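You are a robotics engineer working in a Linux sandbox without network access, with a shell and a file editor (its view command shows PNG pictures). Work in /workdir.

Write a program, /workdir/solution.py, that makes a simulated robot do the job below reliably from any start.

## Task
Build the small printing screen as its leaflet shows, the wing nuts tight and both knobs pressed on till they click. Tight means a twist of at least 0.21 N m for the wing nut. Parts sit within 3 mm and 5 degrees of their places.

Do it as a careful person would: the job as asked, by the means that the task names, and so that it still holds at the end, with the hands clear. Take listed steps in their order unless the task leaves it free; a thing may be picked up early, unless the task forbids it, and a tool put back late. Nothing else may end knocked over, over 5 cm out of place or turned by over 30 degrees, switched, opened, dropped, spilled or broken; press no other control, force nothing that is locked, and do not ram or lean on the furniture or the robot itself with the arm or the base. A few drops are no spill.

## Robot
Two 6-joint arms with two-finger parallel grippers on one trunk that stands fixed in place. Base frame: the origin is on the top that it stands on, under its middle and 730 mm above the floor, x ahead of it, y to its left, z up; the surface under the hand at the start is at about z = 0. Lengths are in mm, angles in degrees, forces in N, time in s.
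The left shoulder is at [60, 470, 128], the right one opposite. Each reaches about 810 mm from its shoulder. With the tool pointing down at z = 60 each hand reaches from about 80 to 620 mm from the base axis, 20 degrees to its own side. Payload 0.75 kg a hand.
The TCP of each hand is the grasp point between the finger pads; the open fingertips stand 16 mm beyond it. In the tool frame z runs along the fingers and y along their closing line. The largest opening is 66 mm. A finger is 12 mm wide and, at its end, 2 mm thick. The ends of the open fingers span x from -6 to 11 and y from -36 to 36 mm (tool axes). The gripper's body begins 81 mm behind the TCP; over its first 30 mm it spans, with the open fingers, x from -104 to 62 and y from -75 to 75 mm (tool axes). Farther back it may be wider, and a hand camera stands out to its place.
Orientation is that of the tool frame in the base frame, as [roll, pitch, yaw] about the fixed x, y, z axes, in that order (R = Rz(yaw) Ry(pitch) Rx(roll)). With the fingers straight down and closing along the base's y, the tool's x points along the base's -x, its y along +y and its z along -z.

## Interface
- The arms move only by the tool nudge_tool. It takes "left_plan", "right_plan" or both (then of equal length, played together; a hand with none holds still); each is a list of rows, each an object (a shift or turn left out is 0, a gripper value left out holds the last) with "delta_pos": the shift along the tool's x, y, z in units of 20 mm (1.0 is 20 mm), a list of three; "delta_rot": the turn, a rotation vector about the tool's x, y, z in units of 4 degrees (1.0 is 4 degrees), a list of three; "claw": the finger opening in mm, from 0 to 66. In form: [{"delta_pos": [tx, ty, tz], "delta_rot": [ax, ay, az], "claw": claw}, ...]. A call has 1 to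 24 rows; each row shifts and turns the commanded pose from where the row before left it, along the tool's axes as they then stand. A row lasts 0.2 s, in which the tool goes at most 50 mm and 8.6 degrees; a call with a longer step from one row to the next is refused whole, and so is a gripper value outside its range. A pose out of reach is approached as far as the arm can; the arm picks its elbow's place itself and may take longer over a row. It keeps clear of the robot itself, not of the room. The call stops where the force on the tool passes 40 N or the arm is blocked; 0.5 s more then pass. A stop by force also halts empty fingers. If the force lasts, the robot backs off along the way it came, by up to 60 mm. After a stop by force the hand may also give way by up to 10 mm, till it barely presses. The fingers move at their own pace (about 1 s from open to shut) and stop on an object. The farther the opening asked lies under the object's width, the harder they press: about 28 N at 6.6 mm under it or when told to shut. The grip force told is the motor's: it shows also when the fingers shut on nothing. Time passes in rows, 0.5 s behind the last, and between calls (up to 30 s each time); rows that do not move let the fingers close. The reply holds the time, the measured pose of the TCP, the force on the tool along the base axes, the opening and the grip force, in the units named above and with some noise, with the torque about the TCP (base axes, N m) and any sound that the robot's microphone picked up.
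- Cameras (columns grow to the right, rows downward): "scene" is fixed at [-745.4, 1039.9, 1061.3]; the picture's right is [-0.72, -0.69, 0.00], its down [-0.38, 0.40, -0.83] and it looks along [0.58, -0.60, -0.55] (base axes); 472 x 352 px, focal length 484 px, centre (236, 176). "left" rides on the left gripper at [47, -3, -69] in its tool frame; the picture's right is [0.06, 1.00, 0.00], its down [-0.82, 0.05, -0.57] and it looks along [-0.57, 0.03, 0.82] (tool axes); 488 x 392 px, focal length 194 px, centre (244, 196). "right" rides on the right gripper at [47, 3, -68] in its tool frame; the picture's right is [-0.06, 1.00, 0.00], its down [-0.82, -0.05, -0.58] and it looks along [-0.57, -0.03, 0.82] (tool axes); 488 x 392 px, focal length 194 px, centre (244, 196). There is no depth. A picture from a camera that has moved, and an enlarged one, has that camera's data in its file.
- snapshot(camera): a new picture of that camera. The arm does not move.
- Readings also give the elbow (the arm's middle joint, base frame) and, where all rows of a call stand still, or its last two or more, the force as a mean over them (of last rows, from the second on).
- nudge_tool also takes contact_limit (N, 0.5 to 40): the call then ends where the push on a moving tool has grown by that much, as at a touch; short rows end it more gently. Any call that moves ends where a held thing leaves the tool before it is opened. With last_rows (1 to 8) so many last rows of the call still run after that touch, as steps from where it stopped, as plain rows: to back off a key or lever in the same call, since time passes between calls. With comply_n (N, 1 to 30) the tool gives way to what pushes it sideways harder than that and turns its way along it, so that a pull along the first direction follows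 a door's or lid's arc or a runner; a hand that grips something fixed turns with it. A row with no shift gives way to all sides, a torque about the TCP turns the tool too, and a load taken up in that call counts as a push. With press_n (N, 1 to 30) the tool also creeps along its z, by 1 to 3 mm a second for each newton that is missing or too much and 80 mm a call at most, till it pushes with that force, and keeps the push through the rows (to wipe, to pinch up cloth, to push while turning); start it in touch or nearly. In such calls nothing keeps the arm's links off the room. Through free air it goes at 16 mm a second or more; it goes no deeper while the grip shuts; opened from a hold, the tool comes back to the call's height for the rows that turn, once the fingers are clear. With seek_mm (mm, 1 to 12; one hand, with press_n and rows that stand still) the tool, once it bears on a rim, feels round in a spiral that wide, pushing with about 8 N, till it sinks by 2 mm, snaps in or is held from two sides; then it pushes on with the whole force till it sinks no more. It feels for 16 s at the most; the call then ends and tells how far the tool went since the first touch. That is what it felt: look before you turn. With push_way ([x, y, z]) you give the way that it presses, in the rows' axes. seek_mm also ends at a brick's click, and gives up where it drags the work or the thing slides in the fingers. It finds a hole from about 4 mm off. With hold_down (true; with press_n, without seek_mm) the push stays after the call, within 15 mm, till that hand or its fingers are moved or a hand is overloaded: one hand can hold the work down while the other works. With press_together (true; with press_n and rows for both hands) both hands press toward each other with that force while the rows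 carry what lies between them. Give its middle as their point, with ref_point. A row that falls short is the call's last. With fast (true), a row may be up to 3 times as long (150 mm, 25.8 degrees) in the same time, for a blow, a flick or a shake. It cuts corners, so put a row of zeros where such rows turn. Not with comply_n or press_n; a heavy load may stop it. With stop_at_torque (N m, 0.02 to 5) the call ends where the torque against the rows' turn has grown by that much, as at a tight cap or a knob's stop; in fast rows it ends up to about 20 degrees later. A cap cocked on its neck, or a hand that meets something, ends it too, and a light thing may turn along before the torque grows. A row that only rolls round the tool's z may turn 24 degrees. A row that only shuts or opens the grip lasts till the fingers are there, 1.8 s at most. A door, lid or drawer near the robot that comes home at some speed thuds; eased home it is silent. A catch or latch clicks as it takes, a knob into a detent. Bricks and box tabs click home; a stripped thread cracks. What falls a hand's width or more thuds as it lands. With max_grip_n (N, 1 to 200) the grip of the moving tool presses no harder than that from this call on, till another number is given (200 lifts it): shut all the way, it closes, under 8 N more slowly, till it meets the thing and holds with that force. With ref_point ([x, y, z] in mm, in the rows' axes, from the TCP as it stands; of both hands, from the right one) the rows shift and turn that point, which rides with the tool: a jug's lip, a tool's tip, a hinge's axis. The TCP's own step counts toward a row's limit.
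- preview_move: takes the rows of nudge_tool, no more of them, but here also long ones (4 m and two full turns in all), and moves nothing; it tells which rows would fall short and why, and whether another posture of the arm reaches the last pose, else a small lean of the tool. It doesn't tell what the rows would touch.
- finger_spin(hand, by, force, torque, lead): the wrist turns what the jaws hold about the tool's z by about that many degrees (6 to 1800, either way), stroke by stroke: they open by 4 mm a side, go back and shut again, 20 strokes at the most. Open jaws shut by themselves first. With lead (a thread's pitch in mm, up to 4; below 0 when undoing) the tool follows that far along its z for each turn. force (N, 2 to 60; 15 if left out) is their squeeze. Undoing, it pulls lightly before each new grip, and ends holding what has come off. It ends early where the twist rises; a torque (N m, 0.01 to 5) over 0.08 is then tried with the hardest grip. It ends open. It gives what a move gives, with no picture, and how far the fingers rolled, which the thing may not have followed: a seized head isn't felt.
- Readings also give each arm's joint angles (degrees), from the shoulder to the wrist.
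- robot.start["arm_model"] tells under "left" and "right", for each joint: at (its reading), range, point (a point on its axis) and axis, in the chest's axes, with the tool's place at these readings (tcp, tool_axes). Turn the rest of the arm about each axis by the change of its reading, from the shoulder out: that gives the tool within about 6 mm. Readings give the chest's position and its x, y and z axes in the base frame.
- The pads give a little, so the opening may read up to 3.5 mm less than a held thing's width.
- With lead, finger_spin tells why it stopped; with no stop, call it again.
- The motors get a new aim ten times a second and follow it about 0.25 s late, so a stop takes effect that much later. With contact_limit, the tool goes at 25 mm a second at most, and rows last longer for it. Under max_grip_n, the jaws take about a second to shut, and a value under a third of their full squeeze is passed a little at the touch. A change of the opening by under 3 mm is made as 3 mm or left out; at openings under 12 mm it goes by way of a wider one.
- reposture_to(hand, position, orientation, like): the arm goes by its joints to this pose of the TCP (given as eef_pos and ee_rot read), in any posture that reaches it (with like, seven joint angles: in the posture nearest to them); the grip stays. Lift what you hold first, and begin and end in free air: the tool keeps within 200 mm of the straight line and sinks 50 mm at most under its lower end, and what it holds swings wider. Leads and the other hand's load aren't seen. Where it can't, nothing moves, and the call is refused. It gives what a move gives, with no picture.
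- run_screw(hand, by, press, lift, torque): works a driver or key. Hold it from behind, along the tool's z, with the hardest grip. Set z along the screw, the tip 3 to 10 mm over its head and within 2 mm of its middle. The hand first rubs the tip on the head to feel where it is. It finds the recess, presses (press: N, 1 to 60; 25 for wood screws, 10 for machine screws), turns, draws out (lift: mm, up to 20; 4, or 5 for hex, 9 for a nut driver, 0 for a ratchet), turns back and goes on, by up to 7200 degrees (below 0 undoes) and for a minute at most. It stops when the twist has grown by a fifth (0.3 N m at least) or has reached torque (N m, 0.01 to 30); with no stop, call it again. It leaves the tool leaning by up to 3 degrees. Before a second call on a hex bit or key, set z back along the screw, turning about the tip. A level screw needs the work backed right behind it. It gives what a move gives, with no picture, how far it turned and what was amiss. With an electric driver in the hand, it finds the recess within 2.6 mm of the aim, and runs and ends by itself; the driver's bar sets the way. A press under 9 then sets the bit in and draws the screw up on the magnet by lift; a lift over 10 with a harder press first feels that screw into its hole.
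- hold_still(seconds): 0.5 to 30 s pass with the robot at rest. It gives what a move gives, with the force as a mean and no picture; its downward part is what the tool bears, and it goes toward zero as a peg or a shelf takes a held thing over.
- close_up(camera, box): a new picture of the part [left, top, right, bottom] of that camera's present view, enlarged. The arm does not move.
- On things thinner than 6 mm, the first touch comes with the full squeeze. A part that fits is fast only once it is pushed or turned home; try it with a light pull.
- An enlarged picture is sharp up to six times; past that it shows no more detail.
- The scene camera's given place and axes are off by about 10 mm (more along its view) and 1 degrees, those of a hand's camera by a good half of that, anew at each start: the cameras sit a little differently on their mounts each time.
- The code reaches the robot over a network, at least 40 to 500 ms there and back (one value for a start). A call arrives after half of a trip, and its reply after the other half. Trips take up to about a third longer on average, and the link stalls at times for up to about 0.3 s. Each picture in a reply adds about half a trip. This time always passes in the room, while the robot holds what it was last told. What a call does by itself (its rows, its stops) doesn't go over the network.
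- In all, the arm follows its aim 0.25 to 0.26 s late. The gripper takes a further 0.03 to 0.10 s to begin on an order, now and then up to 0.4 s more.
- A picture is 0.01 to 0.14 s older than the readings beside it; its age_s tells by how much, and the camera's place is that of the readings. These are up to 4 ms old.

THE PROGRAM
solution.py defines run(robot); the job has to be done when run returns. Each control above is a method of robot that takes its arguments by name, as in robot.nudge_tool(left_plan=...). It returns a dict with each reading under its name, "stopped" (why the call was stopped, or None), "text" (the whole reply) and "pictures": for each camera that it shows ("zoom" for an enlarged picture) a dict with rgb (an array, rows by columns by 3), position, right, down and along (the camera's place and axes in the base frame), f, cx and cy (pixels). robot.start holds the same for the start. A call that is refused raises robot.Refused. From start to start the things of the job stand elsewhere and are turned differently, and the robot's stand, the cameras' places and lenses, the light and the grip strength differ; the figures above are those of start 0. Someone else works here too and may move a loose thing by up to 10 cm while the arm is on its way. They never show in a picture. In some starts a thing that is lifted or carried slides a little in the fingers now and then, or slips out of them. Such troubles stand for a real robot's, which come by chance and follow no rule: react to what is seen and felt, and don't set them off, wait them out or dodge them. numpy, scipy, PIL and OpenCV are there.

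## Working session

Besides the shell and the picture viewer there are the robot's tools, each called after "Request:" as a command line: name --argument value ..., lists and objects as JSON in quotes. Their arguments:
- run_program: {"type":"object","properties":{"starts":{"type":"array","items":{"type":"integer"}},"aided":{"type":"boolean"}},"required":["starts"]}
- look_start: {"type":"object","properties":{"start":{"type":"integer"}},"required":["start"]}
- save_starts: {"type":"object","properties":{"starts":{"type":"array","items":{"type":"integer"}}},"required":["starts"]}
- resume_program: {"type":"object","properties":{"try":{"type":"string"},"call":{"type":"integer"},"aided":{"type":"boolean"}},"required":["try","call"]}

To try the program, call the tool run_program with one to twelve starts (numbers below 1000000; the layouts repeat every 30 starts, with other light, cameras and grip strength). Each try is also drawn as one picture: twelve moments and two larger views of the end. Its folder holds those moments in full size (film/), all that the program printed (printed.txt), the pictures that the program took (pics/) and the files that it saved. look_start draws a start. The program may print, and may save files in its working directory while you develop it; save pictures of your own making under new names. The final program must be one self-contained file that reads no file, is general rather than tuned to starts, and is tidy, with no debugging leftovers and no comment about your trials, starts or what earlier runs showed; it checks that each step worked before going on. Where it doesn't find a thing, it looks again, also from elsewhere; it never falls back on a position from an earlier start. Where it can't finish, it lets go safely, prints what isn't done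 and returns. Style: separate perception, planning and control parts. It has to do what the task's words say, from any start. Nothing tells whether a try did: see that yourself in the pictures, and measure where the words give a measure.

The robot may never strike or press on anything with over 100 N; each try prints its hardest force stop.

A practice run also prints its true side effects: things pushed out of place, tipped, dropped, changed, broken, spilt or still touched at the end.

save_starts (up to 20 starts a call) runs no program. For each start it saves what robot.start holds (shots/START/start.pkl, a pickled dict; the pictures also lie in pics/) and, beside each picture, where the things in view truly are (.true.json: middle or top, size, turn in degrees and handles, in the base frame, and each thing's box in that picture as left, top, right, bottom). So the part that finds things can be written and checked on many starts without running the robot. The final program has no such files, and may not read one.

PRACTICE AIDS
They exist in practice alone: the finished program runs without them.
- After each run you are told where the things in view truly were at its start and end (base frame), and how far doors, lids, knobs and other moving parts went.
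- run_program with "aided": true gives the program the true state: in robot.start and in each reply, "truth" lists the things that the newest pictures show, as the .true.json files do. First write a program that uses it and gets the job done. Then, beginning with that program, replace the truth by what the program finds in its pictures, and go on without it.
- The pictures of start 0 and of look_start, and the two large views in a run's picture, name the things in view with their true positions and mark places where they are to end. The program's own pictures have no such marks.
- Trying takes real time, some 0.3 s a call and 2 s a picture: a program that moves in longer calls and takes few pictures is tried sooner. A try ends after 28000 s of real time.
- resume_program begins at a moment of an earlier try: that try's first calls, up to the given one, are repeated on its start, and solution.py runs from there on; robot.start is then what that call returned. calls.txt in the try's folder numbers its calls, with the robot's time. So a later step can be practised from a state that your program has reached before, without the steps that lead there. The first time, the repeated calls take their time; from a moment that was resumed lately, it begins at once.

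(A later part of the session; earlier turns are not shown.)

```bash
cd /workdir; cat src/h_arm.py
```

```text
# ======================================================================================
# Control: one arm
# ======================================================================================


COMPLIANCE = np.array([0.126, 0.126, 0.115, 0.7, 0.43, 1.0])
RUN_UP = np.array([0.3, 0.6, 0.6, 0.6, 0.6, 0.6])


class Blocked(Exception):
    """A move could not be planned, or was stopped on its way."""


def read_pose(reply, side):
    R = Rotation.from_euler("xyz", reply[side + "_ee_rot"], degrees=True).as_matrix()
    return pose(R, reply[side + "_eef_pos"])


class Arm:
    """Moves a hand to true poses, making up for the joints' offsets and their friction."""

    def __init__(self, robot, side, room):
        self.robot, self.side, self.room = robot, side, room
        self.take(robot.start)
        self.calibration = Calibration(side, self.read, camera_pose(robot.start["pictures"][side]))
        self.command = self.read
        self.aim, self.lag, self.in_step = self.q, np.zeros(6), False
        self.sounds, self.pair = "", [self]
        first = robot.start["pictures"][side]
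        self.lens = (first["f"], np.array([first["cx"], first["cy"]]), np.array(first["rgb"].shape[1::-1], float))

    def take(self, reply):
        side = self.side
        self.reply = {key: value for key, value in reply.items() if key != "pictures"}
        self.read = read_pose(reply, side)
        self.gap, self.squeeze = reply[side + "_finger_gap"], reply[side + "_finger_force"]
        rough = np.array(reply[side + "_joint angles"])[[0, 1, 3, 4, 5, 6]] * JOINT_SIGN[side]
        weight = 1 / np.array([0.08, 0.08, 0.08, 0.04, 0.04, 0.04])
        J = jacobian(side, rough) * weight[:, None]
        miss = weight * pose_error(self.read, forward(side, rough))
        self.q = rough + np.linalg.solve(J.T @ J + np.eye(6) / 0.04 ** 2, J.T @ miss)

    @property
    def tool(self):
        return self.calibration.tool(self.q)

    def slack(self, q):
        """Middle and half width of the range of commands within which a joint stays at q."""
        load = gravity_load(self.side, q)
        middle = np.array([0, -0.2, 0, 0, 0, 0]) - load * COMPLIANCE + self.lag
        return middle, np.array([0.17, 0.23 + 0.081 * abs(load[1]), 0.42, 0.16, 0.22, 0.17])

    def joints(self, tool):
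        q = self.calibration.joints(tool)
        if not within_limits(q, -3):
            raise Blocked("a pose is out of reach")
        return q

    def rows_to(self, aims):
        """Rows for a list of joint commands, split where a step is too long for one row."""
        rows, command, last = [], self.command, self.aim
        for aim in aims:
            for parts in itertools.count(1):
                poses = [command] + [forward(self.side, q) for q in np.linspace(last, aim, parts + 1)[1:]]
                steps = [inverse(a) @ b for a, b in zip(poses, poses[1:])]
                turns = [vector_of(step[:3, :3]) for step in steps]
                if max(norm(step[:3, 3]) for step in steps) < 48 and max(map(norm, turns)) < 8.3:
                    break
                if parts > 60:
                    raise Blocked("the command is too far from the joints")
            rows += [({"delta_pos": (step[:3, 3] / 20).tolist(), "delta_rot": (turn / 4).tolist()}, end, q)
                     for step, turn, end, q in zip(steps, turns, poses[1:], np.linspace(last, aim, parts + 1)[1:])]
            command, last = poses[-1], aim
        return rows

    def play(self, rows, **options):
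        """Plays rows; tells why they were stopped, if they were. A stop cancels the commands of both arms."""
        try:
            reply = self.robot.nudge_tool(**{self.side + "_plan": rows}, **options)
        except self.robot.Refused as refusal:
            raise Blocked(f"a move was refused ({refusal})") from refusal
        self.sounds += str(reply.get("heard", ""))
        stopped = reply["stopped"] or ("out of reach" in reply["text"] and "the hand fell short of a pose")
        for arm in self.pair:
            arm.take(reply)
            if stopped:
                arm.aim = arm.q + arm.slack(arm.q)[0]
                arm.command, arm.in_step = forward(arm.side, arm.aim), False
        return stopped

    def send(self, aims, rest=0, claw=None, check=False, **options):
        """Plays joint commands; raises Blocked where the robot stops them."""
        rows = self.rows_to(aims)
        rows += [({}, *(rows[-1][1:] if rows else (self.command, self.aim)))] * rest
        if claw is not None:
            rows[0] = (dict(rows[0][0], claw=float(claw)), *rows[0][1:])
        for k in range(0, len(rows), 24):
            batch = rows[k:k + 24]
            plan = [row for row, _, _ in batch]
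            if check and "would fall short" in self.robot.preview_move(**{self.side + "_plan": plan})["text"]:
                raise Blocked("a move would fall short")
            stopped = self.play(plan, **options)
            if stopped:
                raise Blocked(stopped)
            self.command, self.aim = batch[-1][1:]

    def follow(self, path, rest=0, claw=None):
        """Goes through joint readings; each command leads its joint by the friction."""
        aims, last, lead = [], self.q, np.zeros(6)
        for q in path:
            middle, half = self.slack(q)
            lead = np.where(np.abs(q - last) > 0.02, np.sign(q - last), lead)
            last = np.where(np.abs(q - last) > 0.02, q, last)
            aims.append(q + middle + 0.85 * lead * half)
        self.send(aims, rest, claw, check=norm(path[-1] - self.q) > 8)

    def sync(self):
        """Makes the robot's command known, in free air: where it is, or after a stop a little higher."""
        swung = [forward(self.side, self.q - (0, a, -b, 0, 0, 0)) for a, b in ((2, 0), (6, 4), (12, 8))]
        for goal in [self.command] if self.in_step else [shift(z=15) @ self.read] + swung:
            turn = Rotation.from_matrix(goal[:3, :3]).as_euler("xyz", degrees=True)
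            if within_limits(solve_joints(self.side, goal), -3):
                try:
                    self.take(self.robot.reposture_to(hand=self.side, position=goal[:3, 3].tolist(), orientation=turn.tolist(),
                                                      like=list(self.reply[self.side + "_joint angles"])))
                except self.robot.Refused:
                    continue
                self.command, self.aim, self.lag, self.in_step = goal, solve_joints(self.side, goal), np.zeros(6), True
                return

    def line(self, goal, step=10.0, rest=0, claw=None):
        """A straight move that slows down toward its end."""
        start = self.tool
        miss = pose_error(goal, start)
        count = int(np.ceil(max(norm(miss[:3]) / step, norm(miss[3:]) / 5, 1)))
        self.follow([self.joints(blend(start, goal, t)) for t in eased(count)], rest, claw)

    def swing(self, goal, step=40.0, rest=0, claw=None, load=TIP):
        """A move round the shoulder, for long ways at a safe height."""
        path = self.room.route(self.side, self.q, self.joints(goal), load, step)
        if path is None:
            raise Blocked("no clear way to a pose")
        self.follow(path, rest, claw)

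    def above(self, tool, rise):
        """The pose this much higher: straight above, or swung up by the shoulder where that is out of reach."""
        straight = shift(z=rise) @ tool
        if within_limits(self.calibration.joints(straight), 1):
            return straight
        return self.swung_up(tool, rise)

    def swung_up(self, tool, rise):
        q = self.joints(tool)
        q[1] += rise / jacobian(self.side, q)[2, 1]
        return self.calibration.tool(q)

    def settle(self, goal, across, points=((0, 0, 0),), tries=14):
        """Runs up to a pose from above, learning the joints' lag, till these points of the tool are in line."""
        q, held_up = self.joints(goal), 0
        sinking = np.linalg.solve(jacobian(self.side, q), (0, 0, -6, 0, 0, 0))
        way, run_up = np.where(sinking < -0.15, -1, 1), np.clip(np.abs(sinking), RUN_UP, 1.3)
        for attempt in range(tries + 1):
            low = goal[2, 3] - self.tool[2, 3]
            miss = apply(goal, points) - apply(self.swung_up(self.tool, low), points)
            worst = max(np.linalg.norm(miss * (1, 1, 0.5), axis=1).max() / across, abs(low) / 2.5)
            if worst < 1 + attempt / 12 or attempt == tries:
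                break
            held_up = (held_up + 1) * (attempt > 0 and low < -3.5)
            if held_up > 1:
                raise Blocked("the hand rests on something")
            middle, half = self.slack(q)
            self.send([q + middle + way * (half - (2 * half + run_up) * t) for t in (1, 1, 0.5, 0)], rest=1)
            self.lag = np.clip(self.lag + (q - self.q) * max(0.8 / (attempt + 1) ** 0.8, 0.25), -0.9, 0.9)
        note('settled', attempt, worst, self.lag)

    def come_down(self, goal, across, clear=0.0, beyond=0.0):
        """Lowers the tool to a goal or a little beyond; from the height `clear` on it keeps to a straight line."""
        if clear > 7:
            self.settle(self.above(goal, clear), 1.8, tries=3)
            self.line(self.swung_up(goal, 4))
        self.settle(self.swung_up(goal, 4), across, tries=6)
        self.dip(self.tool[2, 3] - goal[2, 3] + beyond)

    def dip(self, depth, force=0.0):
        """Lowers the tool by the shoulder alone, which keeps it on its line, and presses with this force."""
        goal = self.q.copy()
        goal[1] += depth / -jacobian(self.side, self.q)[2, 1]
        middle, half = self.slack(goal)
        self.send([goal + middle + (0, half[1], 0, 0, 0, 0) + self.give(goal, force)], rest=1)

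    def give(self, q, force):
        """How far the commands must lead the joints for the tool to press down with this force."""
        return -COMPLIANCE * np.degrees(jacobian(self.side, q)[2]) * force / 1000

    def roll(self, angle, step=23.0, **options):
        """Turns the tool about its own axis; tells whether it was stopped on the way."""
        count = int(np.ceil(abs(angle) / step))
        stopped = self.play([{"delta_rot": [0, 0, angle / count / 4]}] * count, **options)
        if not stopped:
            self.aim = self.aim + (0, 0, 0, 0, 0, angle)
            self.command = self.command @ pose(rot_z(angle))
        return stopped

    def relax(self):
        """Takes the push off all joints."""
        self.send([self.q + self.slack(self.q)[0]])

        self.play([{"claw": float(opening)}, {}])
        return self.gap

    @property
    def push(self):
        """The force (N) with which the tool presses down."""
        return self.reply[self.side + "_contact_force"][2]

    @property
    def torque(self):
        """The torque (N m) about the upright axis that resists a clockwise turn."""
        return self.reply[self.side + "_moment"][2]

    def picture_of(self, data, blockers=()):
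        q = self.calibration.joints_of_picture(data)
        tool = self.calibration.tool(q)
        picture = Picture(data, tool @ self.calibration.mount(), finger_blockers(tool, self.gap) + list(blockers))
        picture.side, picture.q, picture.tool = self.side, q, tool
        return picture

    def look(self):
        return self.picture_of(self.robot.snapshot(camera=self.side)["pictures"][self.side])

    def enlarged(self, points, camera):
        """The data of a close-up that holds these points, as seen from this camera pose."""
        focus, centre, size = self.lens
        Y = apply(inverse(camera), points)
        uv = np.clip(focus * Y[:, :2] / np.maximum(Y[:, 2:], 1) + centre, 0, size)
        half = size / 2 * np.clip(((uv.max(0) - uv.min(0) + 6) / size).max(), 1 / 6, 1)
        middle = np.clip((uv.max(0) + uv.min(0)) / 2, half, size - half)
        box = np.r_[middle - half, middle + half].tolist()
        return self.robot.close_up(camera=self.side, box=box)["pictures"]["zoom"]

    def look_closely(self, points):
        return self.picture_of(self.enlarged(points, self.tool @ self.calibration.mount()))
```

```bash
cd /workdir; cat src/i_skills.py | sed -n 1,330p
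```

```text
# ======================================================================================
# Control: looking at, taking, carrying and placing parts
# ======================================================================================

NUT_GRIP_HEIGHT = 18.5
TWIST_WANTED = 0.38
STEADYING_FORCE = 10.0
MOST_DIPS = 14


class Missed(Exception):
    """A step did not turn out as planned; the parts must be looked for again."""


class Turned(Missed):
    """A part is there, but lies in a way that calls for another grip."""


def around(T, kind, margin=9.0):
    """Points round a part, to frame a close-up."""
    return apply(T, kind.middle + (kind.corners - kind.middle) * (1 + 2 * margin / kind.size))


def pin_tips(kind, goal):
    return apply(goal, pin_places(kind) + (0, 0, kind.drop + 10 * (kind is SHORT_BAR)))


def round_point(p, half):
    """Points round a place, to frame a close-up."""
    return p + half * np.array(list(itertools.product((-1, 1), repeat=3)))


def level_x(tool):
    """The level direction from the fingers toward the camera's side."""
    return unit(tool[:3, 0] * (1, 1, 0))


class Hand:
    """The skills of one arm."""

    def __init__(self, arm, scene):
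        self.arm, self.scene, self.side, self.room = arm, scene, arm.side, arm.room
        self.part, self.held, self.width, self.origin = None, None, 0.0, None
        self.parked = False

    # ---- moving ----

    def load(self):
        tips = fingertips(round(self.arm.gap))
        return tips if self.part is None else np.vstack([tips, apply(self.held, self.part.kind.corners)])

    def raised(self, tool, height=CARRY_HEIGHT):
        """The pose over this one at which fingers and load are at least this high, and a bar somewhat higher."""
        height += 14 * bool(self.part and self.part.kind in BARS)
        return self.arm.above(tool, max(0, height - apply(tool, self.load())[:, 2].min()))

    def rise(self, height=CARRY_HEIGHT):
        arm = self.arm
        if not arm.in_step:
            arm.sync()
        if self.raised(arm.tool, height)[2, 3] > arm.tool[2, 3] + 4:
            arm.line(self.raised(arm.tool, height))

    def travel(self, goal, claw=None):
        """Goes up, over everything, and down to the goal."""
        arm, self.parked = self.arm, False
        miss = pose_error(goal, arm.tool)
        if norm(miss[:2]) > 15 or norm(miss[3:]) > 8 or not arm.in_step:
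            self.rise()
            arm.swing(self.raised(goal), 30.0, claw=claw, load=self.load())
            arm.sync()
        if norm(pose_error(goal, arm.tool)) > 2.5 or claw is not None and abs(arm.gap - claw) > 2:
            arm.line(goal, claw=claw)

    def park(self):
        if not self.parked:
            self.rise(115)
            self.arm.swing(from_shoulder(self.side, 14, 320, 230), load=self.load())
            self.parked = True

    # ---- looking ----

    def check_pose(self, part, least):
        """Fits a part's pose anew from where the hand is; tells whether it was there."""
        kind = part.kind
        picture = self.arm.look() if kind in BARS else self.arm.look_closely(around(part.pose, kind, 11))
        fit = refit(picture, kind, part.pose, self.scene.before(part))
        keep('check', picture, (kind.model, fit.pose))
        note('check', kind.name, fit.quality, fit.count, pose_error(fit.pose, part.pose))
        if fit.quality > least:
            part.pose = fit.pose
        return fit.quality > least

    def inspect(self, part, view):
        """Finds out what a roughly known small part is and how it lies; tells whether one was there."""
        p, scene = part.middle, self.scene
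        self.travel(view, 66)
        picture = self.arm.look_closely(p + WASHER.corners * (2.8, 2.8, 8) - (0, 0, 10))
        missing = [kind for kind in SMALL_PARTS if scene.open_seats(kind)]
        found = small_part_at(picture, p, scene.floors_near(p), missing, part.kind, scene.blockers([part], -1.0))
        keep('inspect', picture, *([(found.kind.model, found.pose)] if found else []))
        note('inspect', self.side, part.kind.name, p, *([found.kind.name, found.middle - p, tilt_of(found.pose)] if found else []))
        if found:
            part.kind, part.pose, part.seen_closely = found.kind, found.pose, True
        return bool(found)

    def measure_hold(self, pictures):
        """Fits where the part sits between the fingers."""
        fit = fit_in_fingers([picture.relative_to(picture.tool) for picture in pictures], self.part.kind, self.held)
        keep('hold', pictures[-1].relative_to(pictures[-1].tool), (self.part.kind.model, fit.pose))
        note('hold', fit.quality, fit.count, pose_error(fit.pose, self.held))
        found = fit.quality > (0.56 if self.part.kind in BARS else 0.35)
        self.held = fit.pose if found else self.held
        return found

    def frame_of_hold(self):
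        """Points that frame the held part for a close-up; of a bar, the end beyond the fingers."""
        kind, now = self.part.kind, self.arm.tool @ self.held
        far_end = min(apply(now, pin_places(kind)), key=lambda p: p @ level_x(self.arm.tool))
        return round_point(far_end + 12 * UP, 18) if kind in BARS else around(now, kind, 7)

    def look_at_hold(self):
        self.check_hold()
        wide = [self.arm.look()] if self.part.kind in BARS else []
        return self.measure_hold(wide + [self.arm.look_closely(self.frame_of_hold())])

    def things_before_panel(self, modelled):
        held = [(self.part.kind.model, self.arm.tool @ self.held, 0.7)] if self.part else []
        return held + self.scene.blockers([self.part] + modelled)

    def measure_panel(self, pictures):
        """Fits the panel's pose as this arm sees it from here."""
        scene = self.scene
        model, modelled = scene.assembly()
        blockers, start = self.things_before_panel(modelled), levelled(scene.panel, 0)
        search = (6, 4, 3, 2, 1.2, 0.7, 0.4)
        fit = fit_model(pictures, model, start, (0.5, 0.5, 3, 5, 5, 2), search, None, blockers)
        if fit.quality < 0.75:
            starts = [shift(x, y) @ start for x, y in rectangle(7, 7)]
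            starts += [turned_about(self.arm.tool[:3, 3], rot_z(turn)) @ start for turn in (-3, 3, -7, 7)]
            again = best_fit(pictures, model, starts, (0.5, 0.5, 4, 8, 8, 2), search, blockers)
            fit = again if again.quality > fit.quality + 0.05 else fit
        if fit.quality < 0.45:
            fit = find_panel(pictures[0], start, model) or fit
        keep('panel', pictures[0], (model, fit.pose))
        note('panel', fit.quality, fit.count, pose_error(fit.pose, start))
        if fit.quality < 0.45:
            raise Missed("the panel is not where it was")
        scene.move_panel(fit.pose)

    # ---- taking and letting go ----

    def grasp(self, part, grip):
        """Shuts the fingers on a part, after a last look at it from just above."""
        arm, kind, before = self.arm, part.kind, part.pose
        self.travel(arm.above(grip.tool_for(before), 45), grip.opening)
        if not self.check_pose(part, 0.68 if kind in BARS else 0.5):
            part.seen_closely = kind in BARS
            raise Missed(f"a {kind.name} is not where it was")
        if norm(pose_error(part.pose, before)[3:]) > 20 and kind not in (WASHER, KNOB):
            raise Turned(f"a {kind.name} has been turned")
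        tool = shift(*(part.middle - apply(before, kind.middle))) @ grip.tool_for(before)
        if kind in BARS or kind is NUT:
            tool = turned_about(part.middle, rot_z(pose_error(part.pose, before)[5])) @ tool
        clear = part.blocks()[0][3] + 4 - apply(tool, fingertips(grip.opening))[:, 2].min()
        arm.come_down(tool, 1.8 if kind in BARS else 1.2, clear, 1.5 * grip.touch)
        if grip.touch and kind is NUT:
            arm.dip(0.5, 6)
        elif grip.touch:
            arm.relax()
        note('at grip', pose_error(tool, arm.tool))
        arm.set_grip(0)
        note('gripped', arm.gap, arm.squeeze, pose_error(tool, arm.tool))
        if not grip.holds(arm.gap):
            raise Missed(f"the fingers did not close on a {kind.name}")
        self.part, self.width, self.origin = part, arm.gap, part.pose
        self.held = squared(kind, inverse(arm.tool) @ part.pose)

    def take(self, part, grip):
        """Lifts a part; a bar may sag in the fingers and is then lifted higher."""
        self.grasp(part, grip)
        self.rise()
        self.width = self.arm.gap if abs(self.arm.gap - self.width) < 5 else self.width
        self.check_hold()
        if part.kind in BARS:
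            self.look_at_hold()
            self.rise()

    def check_hold(self):
        if abs(self.arm.gap - self.width) > 3.5 or self.arm.squeeze < 5:
            self.part = None
            raise Missed("a part slipped out of the fingers")

    def release(self, spare=13):
        self.part.pose = self.arm.tool @ self.held
        self.part = None
        self.arm.set_grip(min(self.width + spare, 66))

    def put(self, goal, look=True):
        """Sets the held part down so that it has this pose when it is let go."""
        arm, kind, planned = self.arm, self.part.kind, goal @ inverse(self.held)
        floor = self.scene.floor_under(apply(goal, kind.middle), [self.part])
        self.travel(arm.above(planned, 30))
        if look:
            self.look_at_hold()
        for share in (1, 0.66, 0.33, 0):
            tool = blend(planned, goal @ inverse(self.held), share)
            lowest = min(kind.model.lowest(tool @ self.held), apply(tool, fingertips(round(arm.gap)))[:, 2].min())
            tool = shift(z=floor - lowest) @ tool
            if self.room.reachable(self.side, tool, 1):
                break
        arm.come_down(tool, 3.0, beyond=1.5)
        note('put', share, pose_error(tool, arm.tool), 'tilt', tilt_of(arm.tool @ self.held))
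        arm.relax()
        tipping = kind in BARS and abs(tool[2, 1]) > 0.45
        self.release(8 if tipping else 13)
        if tipping:
            self.back_out()
        self.rise()

    def back_out(self):
        """Draws a banked hand level away from a bar: the upper finger tips it over, the lower one slides out."""
        arm = self.arm
        away = -unit(arm.tool[:3, 1] * (1, 1, 0)) * np.sign(arm.tool[2, 1])
        for distance in (38, 28, 18):
            goal = shift(*distance * away + 2 * UP) @ arm.tool
            if self.room.reachable(self.side, goal, 1):
                return arm.line(goal, 6)

    def pull_panel(self, bar, grip, goal):
        """Slides the panel to a goal by one of its bars."""
        arm, scene = self.arm, self.scene
        self.grasp(bar, grip)
        self.part, start = None, levelled(scene.panel, 0)
        handle = inverse(start) @ shift(z=2) @ arm.tool
        miss = pose_error(goal, start)
        count = int(max(norm(miss[:2]) / 8, abs(miss[5]) / 2)) + 1
        arm.follow([arm.joints(blend(start, goal, t) @ handle) for t in np.r_[0, eased(count)]], rest=1)
        arm.dip(2)
        scene.move_panel(levelled(arm.tool @ inverse(handle), 0))
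        arm.set_grip(grip.opening)
        self.rise(100)
        self.measure_panel([arm.look()])

    # ---- mounting ----

    def view_of_pins(self, goal):
        """A pose near a goal from which the camera looks as steeply as it can past the held part at the nearest pin."""
        kind, seated = self.part.kind, goal @ inverse(self.held)
        over, ahead = shift(z=kind.drop + (22 if kind in BARS else 16)) @ seated, level_x(seated)
        camera = over @ self.arm.calibration.mount()
        to_tip = max(pin_tips(kind, goal), key=lambda tip: tip @ ahead) - camera[:3, 3]
        slant = max(np.degrees(np.arctan2(-camera[:3, 2] @ ahead, -camera[2, 2])) - 35, -12 * (kind in BARS))
        along = to_tip @ ahead - to_tip[2] * np.tan(np.radians(slant))
        if kind in BARS:
            inward = unit((self.scene.panel - goal)[:3, 3] * (1, 1, 0))
            offsets = [share * along * ahead + aside * inward for share in (1, 0.7, 0) for aside in (26, -26)]
        else:
            offsets = [min(share * along, -17) * ahead for share in (1, 0.7, 0)]
        views = (shift(*offset) @ over for offset in offsets)
        return next((view for view in views if self.room.reachable(self.side, view, 1)), self.arm.above(seated, kind.drop + 22))

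    def aim(self, seat):
        """Measures the held part and its pins from one place; `seat` is its goal in the panel's frame.

        Returns that goal as this arm sees it.
        """
        kind, arm, scene = self.part.kind, self.arm, self.scene
        self.travel(self.view_of_pins(scene.panel @ seat))
        self.check_hold()
        pictures = [arm.look()]
        self.measure_panel(pictures)
        goal = scene.panel @ seat
        subjects = [round_point(tip, 9) for tip in pin_tips(kind, goal) if pictures[0].inside(pictures[0].project(tip), 8)]
        pictures += [arm.look_closely(points) for points in subjects + [self.frame_of_hold()]]
        if not self.measure_hold([pictures[0], pictures[-1]]):
            raise Missed(f"the {kind.name} in the fingers can't be made out")
        carriers = scene.mounted(SHORT_BAR) if kind is KNOB else []
        hiding = [(kind.model, arm.tool @ self.held, 0.7)] + scene.blockers([self.part] + carriers, 0.0)
        spread = (0.1, 0.1, 0.4 if kind in BARS else 0.01, 1.2, 1.2, 1.0 if kind in BARS else 0.05)
        starts = [goal] + [shift(x, y) @ goal for x, y in rectangle(1.3, 1.3)]
        fit = best_fit(pictures[1:-1], kind.pins, starts, spread, (2, 1.3, 0.8, 0.5, 0.3), hiding)
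        keep('pins', pictures[1], (kind.pins, fit.pose))
        keep('pinsb', pictures[-2], (kind.pins, fit.pose))
        note('pins', len(pictures) - 2, fit.quality, fit.count, pose_error(fit.pose, goal))
        return fit.pose if fit.quality > 0.45 else goal

    def heights_over(self, goal):
        """How far the held part is above its goal, at each pin."""
        places = pin_places(self.part.kind)
        return (apply(self.arm.tool @ self.held, places) - apply(goal, places))[:, 2]

    def set_on_pins(self, goal):
        """Lines the held part up just above the pins and dips it onto them."""
        arm, kind = self.arm, self.part.kind
        entry = shift(z=kind.drop) @ goal @ inverse(self.held)
        pins = apply(self.held, pin_places(kind))
        arm.line(arm.swung_up(entry, 20 if kind in BARS else 14))
        arm.settle(arm.swung_up(entry, 6 if kind in (NUT, KNOB) else 5), 0.7 if kind in BARS else 0.45, pins)
        arm.dip(self.heights_over(goal).mean() - kind.drop + (1 if kind is NUT else 5.5), 5 * (kind is KNOB))

    def depths_on_pins(self, goal):
        """How far the held part has sunk below each pin's tip; a bar that has barely begun to is pressed on."""
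        kind = self.part.kind
        self.look_at_hold()
        depths = kind.drop - self.heights_over(goal)
        note('on pins', -depths, tilt_of(self.arm.tool @ self.held))
        if kind in BARS and 1.2 < depths.max() < 5 and depths.min() < 3.5:
            self.arm.dip(4, 3)
            self.look_at_hold()
            note('pressed on', self.heights_over(goal) - kind.drop, self.arm.push)
        return kind.drop - self.heights_over(goal)

    def slide_to(self, T):
        """Moves the held part, or the place where it was held, straight to a pose."""
        self.arm.line(T @ inverse(self.held), 6)
        note('slid', pose_error(self.arm.tool @ self.held, T))

    def hanging_bar(self, goal):
        """The fit of a bar that has been let go on its studs, where the push may have taken the panel along."""
        kind, ends = self.part.kind, pin_places(self.part.kind)
        pushed = (self.arm.tool @ self.held - goal)[:2, 3]
        heights = [(0, 0), (9, 9), (9, 0), (0, 9), (18, 18), (18, 0), (0, 18)]
        starts = [shift(*share * pushed) @ goal @ pose(rot_y(np.degrees(b - a) / (2 * ends[0, 0])), (0, 0, (a + b) / 2))
                  for a, b in heights for share in (0, 0.5, 1)]
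        picture = self.arm.look()
        fit = best_fit([picture], kind.model, starts, (1.5, 1.5, 2, 3, 3, 3), (5, 3, 2, 1.2, 0.7, 0.4))
        keep('ends', picture, (kind.model, fit.pose))
        note('ends', fit.quality, (apply(fit.pose, ends) - apply(goal, ends))[:, 2], pose_error(fit.pose, goal)[:2])
        return fit
```

```bash
cd /workdir; cat src/j_job.py
```

```text
# ======================================================================================
# The job
# ======================================================================================

MOST_STEPS, MOST_SETBACKS = 120, 10


class Job:
    def __init__(self, robot):
        self.robot, self.room, self.scene = robot, Room(), Scene()
        self.hands = {side: Hand(Arm(robot, side, self.room), self.scene) for side in SHOULDER}
        for hand in self.hands.values():
            hand.arm.pair = [each.arm for each in self.hands.values()]
        self.planner = Planner(self.scene, self.room)
        self.surveys, self.suspects = 0, []

    def hand(self, side):
        """The hand that is to work next, with the other one out of its way."""
        self.hands[other(side)].park()
        self.hands[side].parked = False
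        return self.hands[side]

    # ---- getting to know the robot and the table ----

    def find_stencil(self):
        """Roughly where the panel lies: by the first pictures, or else by a look over the table."""
        place = stencil_place([Picture(data, camera_pose(data)) for data in self.robot.start["pictures"].values()])
        for side in SHOULDER:
            if place is None:
                place = stencil_place(self.pictures_from(side, survey_poses(side, SURVEY_VIEWS, 0)))
        if place is None:
            raise Missed("the panel is not in sight")
        return place

    def learn_camera_mount(self, arm):
        for opening in (36, 28, 44):
            arm.set_grip(opening)
            around_fingers = np.array([(x, y, z) for x, z in ((26, 16), (-22, 5)) for y in (-42, 42)])
            quality = arm.calibration.fit_mount(arm.enlarged(around_fingers, arm.calibration.given_mount), arm.gap)
            note('mount', quality)
            if quality > 0.75:
                break
        arm.set_grip(66)

    def look_from(self, hand, view):
        """A picture from a tool pose, or None where the arm doesn't get there."""
        try:
            if not hand.arm.in_step:
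                hand.arm.sync()
            hand.arm.swing(view, rest=1)
        except Blocked as trouble:
            note('view blocked', trouble)
            return None
        return hand.arm.look()

    def calibrate_arms(self):
        """Learns both arms' errors by looking at the panel from many postures."""
        for hand in self.hands.values():
            hand.park()
        centre, sightings = self.find_stencil(), []
        calibrations = [hand.arm.calibration for hand in self.hands.values()]
        for side in SHOULDER:
            self.learn_camera_mount(self.hand(side).arm)
            for view in panel_views(self.room, side, centre):
                picture = self.look_from(self.hands[side], view)
                fit = picture and find_panel(picture, self.scene.panel)
                if fit:
                    sightings.append(Sighting(self.hands[side].arm.calibration, picture.q, picture.camera, fit))
                    self.scene.panel, misses = calibrate(calibrations, sightings)
            note('calibrated', len(sightings), misses)
            self.room.joint_offsets[side] = self.hands[side].arm.calibration.errors[:6]
        if not sightings:
            raise Missed("the panel can't be made out")

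    def pictures_from(self, side, views):
        """Pictures of the table from these tool poses."""
        hand = self.hand(side)
        hand.rise(115)
        hand.arm.set_grip(66)
        return [picture for picture in (self.look_from(hand, view) for view in views) if picture]

    def survey(self):
        """Looks over the whole table with both hands, from somewhat other places each time.

        The right hand also looks outward, as far as the wall is found to leave room for it.
        """
        vary = (0, 1, -1)[self.surveys % 3]
        self.surveys += 1
        pictures = [picture for side in SHOULDER for picture in self.pictures_from(side, survey_poses(side, SURVEY_VIEWS, vary))]
        outer = survey_poses("right", OUTER_VIEWS, vary)
        while True:
            views = [view for view in outer if self.room.reachable("right", view, 20)]
            outer = [view for view in outer if not self.room.reachable("right", view, 20)]
            pictures += self.pictures_from("right", views) if views else []
            survey_table(self.scene, self.room, pictures)
            if not any(self.room.reachable("right", view, 20) for view in outer):
                break
        note('survey', self.scene.panel[:2, 3], yaw_of(self.scene.panel), 'wall', self.room.wall, *[f'{p.kind.name}{p.middle.round()}' for p in self.scene.loose()])

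    # ---- single steps ----

    def inspect(self, part):
        """Looks closely at a roughly known part, and forgets it if it isn't there; tells whether it was."""
        scene = self.scene
        p = np.r_[part.middle[:2], scene.floor_under(part.middle, [part]) + 5]
        views = {side: viewing_pose(self.room, side, p, p[2] + 75) for side in SHOULDER}
        side = min(views, key=lambda side: views[side][0] + 8 * self.hands[side].parked)
        scene.parts = [known for known in scene.parts if known is not part]
        found = views[side][0] < np.inf and self.hand(side).inspect(part, views[side][1])
        twins = (known for known in scene.parts if known.seen_closely and known.kind is part.kind)
        if found and all(norm(part.middle - twin.middle) > 8 for twin in twins):
            scene.parts.append(part)
            scene.adopt_seated()
        return part in scene.parts

    def check_suspects(self):
        """Looks at a place where something went wrong, till no more parts turn up there; tells whether it looked."""
        for kind, T in self.suspects:
            if all(norm((part.middle - T[:3, 3])[:2]) > 22 for part in self.scene.loose()):
                if not self.inspect(Part(kind, T, seen=False)):
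                    self.suspects = [suspect for suspect in self.suspects if norm(suspect[1] - T) > 5]
                return True
        return False

    def carry_out(self, transfer):
        hand, part, kind = self.hand(transfer.side), transfer.part, transfer.part.kind
        note('transfer', transfer.side, kind.name, part.middle, 'tilt', tilt_of(part.pose), '->', transfer.seat, transfer.goal[:3, 3], tilt_of(transfer.goal), 'cost', transfer.cost, 'leans', tilt_of(transfer.grip.tool_for(part.pose)), tilt_of(transfer.grip.tool_for(transfer.goal)))
        seat, origin, lifted = inverse(self.scene.panel) @ transfer.goal, part.pose, False
        try:
            hand.take(part, transfer.grip)
            lifted = True
            if transfer.seat is None:
                hand.put(transfer.goal, look=not transfer.grip.rough)
            else:
                hand.mount(transfer.seat, seat)
        except (Missed, Blocked):
            self.learn_from_failure(transfer, origin, lifted)
            raise
        if transfer.seat is None:
            self.planner.used_spots.append(apply(transfer.goal, kind.middle)[:2])
            part.pose = shift(*(part.middle - apply(transfer.goal, kind.middle))[:2]) @ transfer.at_rest
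            part.seen_closely = kind in BARS
        else:
            self.planner.used_spots.clear()

    def learn_from_failure(self, transfer, origin, lifted):
        """Makes that grip and seat less favoured, and marks the place where a small part may have been left."""
        part, planner = transfer.part, self.planner
        planner.failed_poses.append(transfer.grip.tool_for(origin))
        planner.failed_seats += [(transfer.side, part.kind, transfer.seat)] * lifted
        if part.kind in SMALL_PARTS:
            part.seen_closely = part.seat is not None
            self.suspects.append((part.kind, levelled(transfer.goal if lifted else origin)))

    def clear_away(self, part, reserved):
        if not part.seen_closely:
            return self.inspect(part)
        transfer = self.planner.clearing(part, reserved)
        if transfer is None:
            raise Missed(f"a {part.kind.name} in the way can't be moved")
        self.carry_out(transfer)

    def shift_panel(self):
        """Takes a step toward having the panel where both arms can work on it; tells whether there is a way."""
        plan = self.planner.panel_shift()
        if plan:
            pull, hit, swept = plan
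            note('shift', pull.side, self.scene.panel[:2, 3], yaw_of(self.scene.panel), '->', pull.goal[:2, 3], yaw_of(pull.goal), len(hit))
            if hit:
                self.clear_away(hit[0], swept)
            else:
                self.hand(pull.side).pull_panel(pull.part, pull.grip, pull.goal)
        return bool(plan)

    def tighten(self, nut):
        """One hand holds the frame down while the other one screws the nut on."""
        scene, place = self.scene, nut.pose[:3, 3]
        side = self.planner.turning_arm(scene.panel, nut.seat) or min(SHOULDER, key=lambda side: radius_of(side, place))
        hand, helper = self.hand(side), self.hands[other(side)]
        hand.travel(hand.over_nut(nut, 90, NUT_GRIP_HEIGHT + 25, -65), 44)
        steady = self.planner.steadying_pose(helper.side, scene.panel, place, scene.blocks())
        if steady is not None:
            helper.press_on(steady)
            helper.arm.dip(1, STEADYING_FORCE)
        hand.screw_down(nut, helper.keep_pressing if steady is not None else lambda: None)
        hand.rise()
        if steady is not None:
            helper.park()
        if not hand.sits_right(nut):
            nut.fast = False
            raise Missed("a wing nut is not down on its washer")

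    def press_home(self, knob):
        side, tool = self.planner.pressing_pose(knob)
        self.hand(side).press_knob(knob, tool)

    def advance(self, kind):
        """Does the next thing toward having all parts of this kind on the panel and fast."""
        scene, planner = self.scene, self.planner
        if kind in SMALL_PARTS and not planner.workable(scene.panel, SMALL_PARTS) and self.shift_panel():
            return
        for part in scene.mounted(kind):
            if not part.fast:
                return self.tighten(part) if kind is NUT else self.press_home(part)
        obstacles = sorted(planner.in_the_way(kind), key=lambda part: part.kind is kind)
        if obstacles:
            alone = [part.kind for part in obstacles] == [kind] and not self.suspects
            transfer = planner.mounting(obstacles[0]) if alone else None
            return self.carry_out(transfer) if transfer else self.clear_away(obstacles[0], cells_under(scene.panel, 130, 100))
        if self.check_suspects():
            return
        unknown = [part for part in scene.loose() if not part.seen_closely]
        for part in unknown:
            if part.kind is kind:
                return self.inspect(part)
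        transfer = planner.next_transfer(kind)
        if transfer:
            return self.carry_out(transfer)
        if scene.loose(kind) and not planner.workable(scene.panel, [kind]) and self.shift_panel():
            return
        if unknown and (kind in SMALL_PARTS or scene.loose(kind)):
            return self.inspect(unknown[0])
        if scene.hints and kind in SMALL_PARTS and not scene.loose(kind):
            return self.inspect(scene.hints.pop(0))
        raise Missed(f"no {kind.name} is in sight and within reach")

    def come_free(self):
        """Puts back what a hand holds, and gets both hands clear."""
        for hand in sorted(self.hands.values(), key=lambda hand: hand.part is None):
            if hand.part:
                try:
                    hand.check_hold()
                    hand.put(hand.origin)
                except (Missed, Blocked):
                    hand.part = None
            if not hand.parked:
                hand.arm.set_grip(np.clip(hand.arm.gap + 12, 20, 66))
                hand.rise(115)
        for hand in self.hands.values():
            hand.park()

    def do_stage(self, kind):
        """Mounts all parts of a kind, starting afresh after each setback; tells whether it got done."""
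        setbacks, upset = 0, False
        for _ in range(MOST_STEPS):
            if not self.scene.unfinished_seats(kind) or setbacks > MOST_SETBACKS:
                break
            try:
                if upset:
                    self.come_free()
                    self.survey()
                    upset = False
                    continue
                checkpoint(self, kind.name.replace(' ', ''))
                self.advance(kind)
            except (Missed, Blocked) as trouble:
                note('SETBACK', trouble)
                print(f"Trying again: {trouble}.")
                setbacks, upset = setbacks + 1, not isinstance(trouble, Turned)
        return not self.scene.unfinished_seats(kind)

    def build(self):
        """Goes through the leaflet's steps as far as they can be done."""
        for kind in LEAFLET_ORDER:
            if not self.do_stage(kind):
                break

    def finish(self):
        """Lets go, draws both hands back, and tells what isn't done."""
        for _ in range(3):
            try:
                self.come_free()
                break
            except Blocked as trouble:
                print(f"The hands are not clear yet: {trouble}.")
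        for kind in LEAFLET_ORDER:
            missing = len(self.scene.unfinished_seats(kind))
            if missing:
                print(f"Not done: {missing} of the {kind.name}s.")


def run(robot):
    job = Job(robot)
    try:
        job.calibrate_arms()
        job.survey()
        job.build()
    except (Missed, Blocked) as trouble:
        print(f"Giving up: {trouble}.")
    finally:
        job.finish()
```

```bash
cd /workdir; cat src/g_plan.py
```

```text
# ======================================================================================
# Planning: which arm brings which part where
# ======================================================================================

SPOTS = np.array(list(itertools.product(range(170, 540, 20), range(-470, 480, 20))), float)
DETOUR_COST = 12
STATIONS = list(itertools.product(range(290, 380, 10), range(-80, 81, 20), range(0, 360, 10)))


def other(side):
    return "left" if side == "right" else "right"


def turns_of(kind):
    """The turns about the upright axis that leave a part as good as it was."""
    return [pose(rot_z(yaw)) for yaw in range(0, 360, 180 if kind in BARS else 30)]


def with_up(up):
    """An orientation in which this direction of a part points upward."""
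    axis = np.cross(up, UP)
    return rot_of(np.degrees(np.arccos(np.clip(up[2], -1, 1))) * (unit(axis) if norm(axis) > 1e-6 else np.eye(3)[0]))


def settled_poses(part, turn_over):
    """(cost, pose when let go, pose at rest) for setting a part down as it lay, or a quarter turn nearer upright."""
    kind, now = part.kind, part.pose[2, :3]
    if kind is NUT:
        now = unit(now * (0, 1, 1))
    if part.upright or not turn_over:
        T = kind.resting(with_up(UP if part.upright else now))
        return [(0.0, T, T)]
    poses = []
    for target in [UP] if now[2] > -0.3 else [np.array([0.0, way, 0.0]) for way in (1, -1)]:
        toward = unit(np.cross(target, now))
        for tilt in (kind.topple if target is UP else 35) * np.array([0, 0.35, 0.7, 0.87, 1]) if abs(now[2] + 0.5) > 0.2 else [0]:
            poses.append((0.7 * tilt, kind.resting(with_up(rot_of(tilt * toward) @ target)), kind.resting(with_up(target))))
    return poses


class Transfer:
    """One arm takes a part with a grip and lets it go at a goal: a seat, or a spot where it comes to rest."""

    def __init__(self, side, part, grip, cost, goal, seat=None, at_rest=None):
        self.side, self.part, self.grip, self.cost = side, part, grip, cost
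        self.goal, self.seat, self.at_rest = goal, seat, at_rest


def cheapest(options):
    return min((option for option in options if option), key=lambda option: option.cost, default=None)


class Planner:
    def __init__(self, scene, room):
        self.scene, self.room = scene, room
        self.failed_poses, self.failed_seats, self.used_spots, self.spin_cache = [], [], [], {}

    def effort(self, side, tool, opening, blocks, rise=CARRY_HEIGHT):
        """The cost of bringing the open fingers down to a pose."""
        cost = strain(self.room, side, tool, rise)
        return cost if cost == np.inf else cost + crowding(self.room, tool, opening, blocks)

    def usable_grips(self, side, part, rough=False):
        """The square or the rough grips that this arm can take, with their costs, the cheapest first."""
        scene, usable = self.scene, []
        floor = min(scene.floor_under(part.middle, [part]), part.kind.model.lowest(part.pose) + 4)
        blocks = [block for block in scene.blocks([part]) + part.blocks()[1:] if block[3] > floor + 1]
        for grip in rough_grips(part, floor) if rough else grips_of(part, floor, scene.rest):
            tool = grip.tool_for(part.pose)
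            failures = sum(norm(pose_error(tool, failed)) < 9 for failed in self.failed_poses)
            usable.append((grip.cost + 15 * failures + self.effort(side, tool, grip.opening, blocks), grip))
        return sorted((pair for pair in usable if pair[0] < np.inf), key=lambda pair: pair[0])

    def can_spin(self, side, p):
        """Whether this arm can turn its upright hand all round over a point."""
        key = (side, round(p[0] / 4), round(p[1] / 4))
        if key not in self.spin_cache:
            self.spin_cache[key] = all(
                self.room.reachable(side, tool_pose((4 * key[1], 4 * key[2], z), bearing(side, p) + turn), 4)
                for z in (43, 90) for turn in (0, -75, 75, -150, 150))
        return self.spin_cache[key]

    def seat_effort(self, side, kind, grip, goal, blocks):
        tool = grip.tool_for(goal)
        if grip.only_to_shift or kind is NUT and not self.can_spin(side, goal[:3, 3]):
            return np.inf
        q = solve_joints(side, tool)
        room_to_turn = 0.2 * abs(q[5] + 125) if kind is NUT and q is not None else 0
        return self.effort(side, shift(z=4) @ tool, grip.opening, blocks, 42 if kind is NUT else CARRY_HEIGHT) + room_to_turn

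    def to_seat(self, side, part, grips):
        """The cheapest way for this arm to bring a part straight to an open seat, or None."""
        scene, kind, best = self.scene, part.kind, None
        blocks = [block for block in scene.blocks([part]) if block[3] > kind.seats[0][2, 3] + 1]
        for (grip_cost, grip), seat, turn in itertools.product(grips, scene.open_seats(kind), turns_of(kind)):
            if best and grip_cost >= best.cost:
                break
            goal = scene.seat_pose(kind, seat) @ turn
            cost = grip_cost + self.seat_effort(side, kind, grip, goal, blocks) + 12 * self.failed_seats.count((side, kind, seat))
            if cost < (best.cost if best else np.inf):
                best = Transfer(side, part, grip, cost, goal, seat)
        return best

    def mounting_grips(self, side, kind, panel, seats):
        """The grips of an upright part with which this arm can reach one of these seats, the cheapest first."""
        grips, known = [], {}
        for grip in grips_of(Part(kind, np.eye(4)), 0.0):
            key = round(grip.held[0, 2], 2)
            if kind not in (WASHER, KNOB) or key not in known:
                known[key] = min((self.seat_effort(side, kind, grip, panel @ kind.seats[seat] @ turn, [])
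                                  for seat in seats for turn in turns_of(kind)), default=np.inf)
            grips.append((grip.cost + known[key], grip))
        return sorted((pair for pair in grips if pair[0] < np.inf), key=lambda pair: pair[0])

    def free_places(self, part, spots, reserved):
        """For each spot with room for the part: its place on the floor there, and the yaws that fit."""
        scene = self.scene
        taken = np.zeros(GRID.shape[:2], bool) if reserved is None else reserved.copy()
        for foot, half_x, half_y, _ in scene.blocks([part]):
            taken |= cells_under(foot, half_x, half_y)
        space = np.minimum(scene.elbow_room, distances(taken))
        on_panel = cells_under(*panel_block(scene.panel)[:3])
        inside, outside = distances(~on_panel), distances(on_panel)
        half = part.kind.size[0] / 2 - 12 if part.kind in BARS else 0.0
        for spot in spots:
            floor = PANEL_TOP * on_panel[cells_of(spot)]
            yaws = []
            for yaw in range(0, 360, 15 if part.kind in BARS else 30):
                axis = spot + np.linspace(-half, half, 13)[:, None] * rot_z(yaw)[:2, 0]
                level = inside[cells_of(axis[4:9])].min() > 20 if floor else outside[cells_of(axis)].min() > 24
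                if level and space[cells_of(axis)].min() > (24 if part.kind in BARS else 36):
                    yaws.append(yaw)
            if yaws:
                yield spot, floor, yaws

    def to_spot(self, side, part, grips, spots, turn_over=False, onward=None, reserved=None, enough=6):
        """The cheapest way to set a part down at one of the first few spots that will do, or None.

        `onward` tells the cost of going on from a pose at rest.
        """
        blocks, poses = self.scene.blocks([part]), settled_poses(part, turn_over)
        grips, best = distinct(grips, part), None
        for spot, floor, yaws in itertools.islice(self.free_places(part, spots, reserved), 80 if grips else 0):
            before = best
            repeats = sum(norm(spot - used) < 25 for used in self.used_spots)
            for yaw, (pose_cost, let_go, at_rest) in itertools.product(yaws, poses):
                place, pose_cost = flat_pose(*spot, yaw, floor), pose_cost + 3 * max(repeats - 1, 0) ** 2
                for grip_cost, grip in grips:
                    limit = (best.cost if best else np.inf) - pose_cost - grip_cost
                    if limit <= 0:
                        break
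                    cost = self.effort(side, grip.tool_for(place @ let_go), grip.opening, blocks)
                    if cost < limit:
                        cost += onward(place @ at_rest) if onward else 0
                        if cost < limit:
                            best = Transfer(side, part, grip, pose_cost + grip_cost + cost, place @ let_go, None, place @ at_rest)
                        break
            enough -= bool(before or best)
            if enough <= 0:
                break
        return best

    def handy_spots(self, side, part, near=0.15):
        """Spots well within this arm's reach, the easiest and nearest first."""
        sweet = from_shoulder(side, 32, 370, 0)[:2, 3]
        cost = np.linalg.norm(SPOTS - sweet, axis=1) + near * np.linalg.norm(SPOTS - part.middle[:2], axis=1)
        return SPOTS[np.argsort(cost)]

    def shared_spots(self, giver):
        """Spots that both arms may reach, the easiest first; the one who takes over needs the straighter hand."""
        radii = [np.linalg.norm(SPOTS - SHOULDER[side][:2], axis=1) for side in (giver, other(giver))]
        cost = np.maximum(radii[0] - 20, radii[1]) + 2 * np.maximum(250 - SPOTS[:, 0], 0)
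        return SPOTS[np.argsort(cost)][np.sort(cost) < 680]

    def onward_to_seat(self, side, part):
        """A function that tells what it costs this arm to mount a part like this one from a pose."""
        scene, kind = self.scene, part.kind
        seats = scene.open_seats(kind)
        grips, blocks = self.mounting_grips(side, kind, scene.panel, seats), scene.blocks([part])
        failures = min(self.failed_seats.count((side, kind, seat)) for seat in seats)

        def onward(T):
            costs = (cost + self.effort(side, grip.tool_for(T), grip.opening, blocks) for cost, grip in grips)
            return 12 * failures + min(itertools.islice((cost for cost in costs if cost < np.inf), 4), default=np.inf)
        return onward if grips else None

    def turning_over(self, side, part, grips):
        """The way to stand a part up, else to lay it where it can be stood up."""
        def onward(T):
            laid = Part(part.kind, T)
            self.scene.parts.remove(part)
            way = self.to_spot(side, laid, self.usable_grips(side, laid), [laid.middle[:2]], True)
            self.scene.parts.append(part)
            return 60 + way.cost if way else np.inf
        spots = self.handy_spots(side, part)
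        return (self.to_spot(side, part, grips, spots, True)
                or self.to_spot(side, part, grips, spots, False, onward, enough=1))

    def next_transfer(self, kind):
        """The next move that brings a loose part of this kind nearer to an open seat, or None.

        Small parts are all stood up first. A part is also set down on its way where another grip or arm does much better.
        """
        options = [(side, part, self.usable_grips(side, part))
                   for part in self.scene.loose(kind) if part.seen_closely for side in SHOULDER]
        options = sorted((option for option in options if option[2]), key=lambda option: option[2][0][0])
        upright = [option for option in options if option[1].upright]
        turnings = filter(None, (self.turning_over(*option) for option in options if not option[1].upright))
        turning = next(turnings, None) if kind in SMALL_PARTS else None
        if turning:
            return turning
        best = cheapest(self.to_seat(*option) for option in upright)
        worth = (best.cost if best else np.inf) - DETOUR_COST * (1 + len(self.used_spots))
        for same_arm, (side, part, grips) in itertools.product((True, False), upright):
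            onward = self.onward_to_seat(side if same_arm else other(side), part) if grips[0][0] + 4 < worth else None
            spots = self.handy_spots(side, part) if same_arm else self.shared_spots(side)
            detour = onward and self.to_spot(side, part, grips, spots, False, onward)
            if detour and detour.cost < worth:
                return detour
        best = best or next(turnings, None)
        for side, part, grips in upright:
            if not best and (grips[0][0] > 25 or grips[0][1].only_to_shift):
                best = self.to_spot(side, part, grips, self.handy_spots(side, part))
        for part in self.scene.loose(kind):
            if not best and all(part is not option[1] for option in upright):
                best = self.fetching(part)
        return best

    def fetching(self, part, reserved=None):
        """The way to bring a small part to a handy spot in a rough grip, or None."""
        if part.kind in BARS or not part.seen_closely:
            return None
        return cheapest(self.to_spot(side, part, self.usable_grips(side, part, True), self.handy_spots(side, part),
                                     reserved=reserved) for side in SHOULDER)

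    def clearing(self, part, reserved):
        """The way to put a part down outside the reserved cells, or None."""
        ways = []
        for side in SHOULDER:
            grips, spots = self.usable_grips(side, part), self.handy_spots(side, part)
            ways.append(self.to_spot(side, part, grips, spots, True, reserved=reserved)
                        or self.to_spot(side, part, grips, spots, reserved=reserved))
        return cheapest(ways) or self.fetching(part, reserved)

    def in_the_way(self, kind):
        """The loose parts that lie on the open seats of this kind."""
        blocks = [Part(kind, self.scene.seat_pose(kind, seat)).blocks()[0] for seat in self.scene.open_seats(kind)]
        return [part for part in self.scene.loose() if gap_to_blocks(part.outline(), blocks) < -1]

    def mounting(self, part):
        """The way to bring this part straight to a seat, or None."""
        if not (part.seen_closely and part.upright):
            return None
        return cheapest(self.to_seat(side, part, self.usable_grips(side, part)) for side in SHOULDER)

    def steadying_pose(self, side, panel, stud_place, blocks=()):
        """Where this arm's shut fingers can press on the frame, well clear of a hand that turns on that stud."""
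        points = [(x, y) for x in (-75, -25, 25, 75) for y in (86, -86)] + [(x, y) for x in (116, -116) for y in (43, -43)]
        options = []
        for p, turn, lean in itertools.product(apply(panel, flat(points, FRAME_TOP)), (0, 35, -35), (12, 28)):
            tool = pinch(p, bearing(side, p) + turn, lean, FRAME_TOP)
            body = apply(tool, np.vstack([Room.HAND, (0, 0, -HAND)]))
            apart = np.linalg.norm(body[:, :2] - stud_place[:2], axis=1).min()
            own_side = (body[-1, 1] - stud_place[1]) * np.sign(SHOULDER[side][1])
            if apart > 155 and own_side > 130 and norm(p[:2] - stud_place[:2]) > 150:
                cost = self.effort(side, shift(z=8) @ tool, 0, blocks) + 0.2 * max(230 - apart, 0) + 0.2 * lean
                options.append((cost, tool))
        cost, tool = min(options, key=lambda option: option[0], default=(np.inf, None))
        return tool if cost < np.inf else None

    def pressing_pose(self, knob):
        """The arm and the pose that can best press a knob down with the shut fingertips."""
        top, options = apply(knob.pose, (0, 0, KNOB.size[2])), []
        for side, turn, lean in itertools.product(SHOULDER, (0, 45, -45), (0, 12, -12, 25)):
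            tool = pinch(top, bearing(side, top) + turn, lean, top[2])
            options.append((strain(self.room, side, tool) + abs(lean), side, tool))
        return min(options, key=lambda option: option[0])[1:]

    def turning_arm(self, panel, seat, spare=0.0):
        """The arm that can turn a nut on this seat while the other one holds the frame, or None."""
        p = (panel @ NUT.seats[seat])[:3, 3]
        for side in sorted(SHOULDER, key=lambda side: radius_of(side, p)):
            if all(self.can_spin(side, p[:2] + spare * step) for step in rectangle(0.7, 0.7)):
                if spare or self.steadying_pose(other(side), panel, p) is not None:
                    return side
        return None

    def workable(self, panel, kinds):
        """Whether all that is left to do for these kinds can be done with the panel at this pose."""
        scene = self.scene
        if NUT in kinds and not all(self.turning_arm(panel, seat) for seat in scene.unfinished_seats(NUT)):
            return False
        return all(any(self.mounting_grips(side, kind, panel, [seat]) for side in SHOULDER)
                   for kind in kinds for seat in scene.open_seats(kind))

    def panel_shift(self):
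        """The way to pull the panel by a bar to a workable place: the pull, the parts in the way, the cells swept."""
        scene, options = self.scene, []
        outlines = [(part, part.outline()) for part in scene.loose()]
        edge = flat([(x, y) for x in np.linspace(-130, 130, 9) for y in np.linspace(-100, 100, 7)], 0)
        for x, y, yaw in STATIONS:
            goal = flat_pose(x, y, yaw)
            turn = abs(wrap(yaw - yaw_of(scene.panel)))
            if turn <= 90 and all(self.turning_arm(goal, seat, 14) for seat in scene.unfinished_seats(NUT)):
                way = [blend(scene.panel, goal, t) for t in np.linspace(0.1, 1, 10)]
                if min(scene.elbow_room[cells_of(apply(T, edge))].min() for T in way[2:]) > 6:
                    blocks = [panel_block(T) for T in way]
                    hit = [part for part, outline in outlines if gap_to_blocks(outline, blocks) < 5
                           or part.kind is NUT and gap_to_blocks(outline, blocks[-1:]) < 18]
                    cost = 60 * len(hit) + 0.2 * norm(goal[:2, 3] - scene.panel[:2, 3]) + 0.3 * turn + 0.2 * abs(y)
                    options.append((cost, way, hit))
        handles = [(cost, side, bar, grip) for side in SHOULDER for bar in scene.mounted() if bar.kind in BARS
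                   for cost, grip in self.usable_grips(side, bar) if not grip.only_to_shift]
        handles.sort(key=lambda handle: handle[0])
        for _, way, hit in sorted(options, key=lambda option: option[0])[:40]:
            moves = [T @ inverse(scene.panel) for T in way]
            pulls = (Transfer(side, bar, grip, cost, way[-1]) for cost, side, bar, grip in handles
                     if all(strain(self.room, side, move @ grip.tool_for(bar.pose)) < np.inf for move in moves[::-3]))
            pull = next(pulls, None)
            if pull and self.workable(way[-1], LEAFLET_ORDER):
                swept = np.any([cells_under(T, 130, 100) for T in [scene.panel] + way], axis=0)
                return pull, hit, swept
        return None


class PinSearch:
    """Chooses where to aim a part at its pins, from a cloud of guesses at how far off they were measured.

    An offset is ahead, aside and, for a bar, how much farther aside its front end is.
    """

    def __init__(self, kind):
        spread = (1.2, 0.6, 0.5) if kind in BARS else (0.8, 0.7, 0.0)
        self.guesses = np.random.default_rng(1).standard_t(4, (3000, 3)) * spread
        self.guesses[0] = 0
        self.weights = np.ones(len(self.guesses))
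        self.ends, self.play = ((1, -1), 1.7) if kind in BARS else ((0,), 1.05 if kind is NUT else 1.5)

    def chances(self, offset):
        """For each guess and each pin, the chance that it finds its hole."""
        miss = self.guesses - offset
        distance = np.hypot(miss[:, :1], miss[:, 1:2] + miss[:, 2:] * self.ends)
        return 0.9 / (1 + np.exp(np.minimum((distance - self.play) / 0.25, 30)))

    def best_offset(self):
        return max(self.guesses[:400], key=lambda offset: self.weights @ self.chances(offset).prod(1))

    def learn(self, offset, went_in):
        """Takes in a failed try; `went_in` tells for each pin whether it surely found its hole."""
        chances = self.chances(offset)
        self.weights *= (1 - chances.prod(1)) * np.where(went_in, chances + 0.1, 1).prod(1)


def distinct(grips, part):
    """The best few grips; of those that differ only by the turn about a round part, the cheapest."""
    if part.kind in (WASHER, KNOB) and part.upright:
        grips = list({round(grip.held[0, 2], 1): (cost, grip) for cost, grip in grips[::-1]}.values())
    return sorted(grips, key=lambda pair: pair[0])[:24]
```

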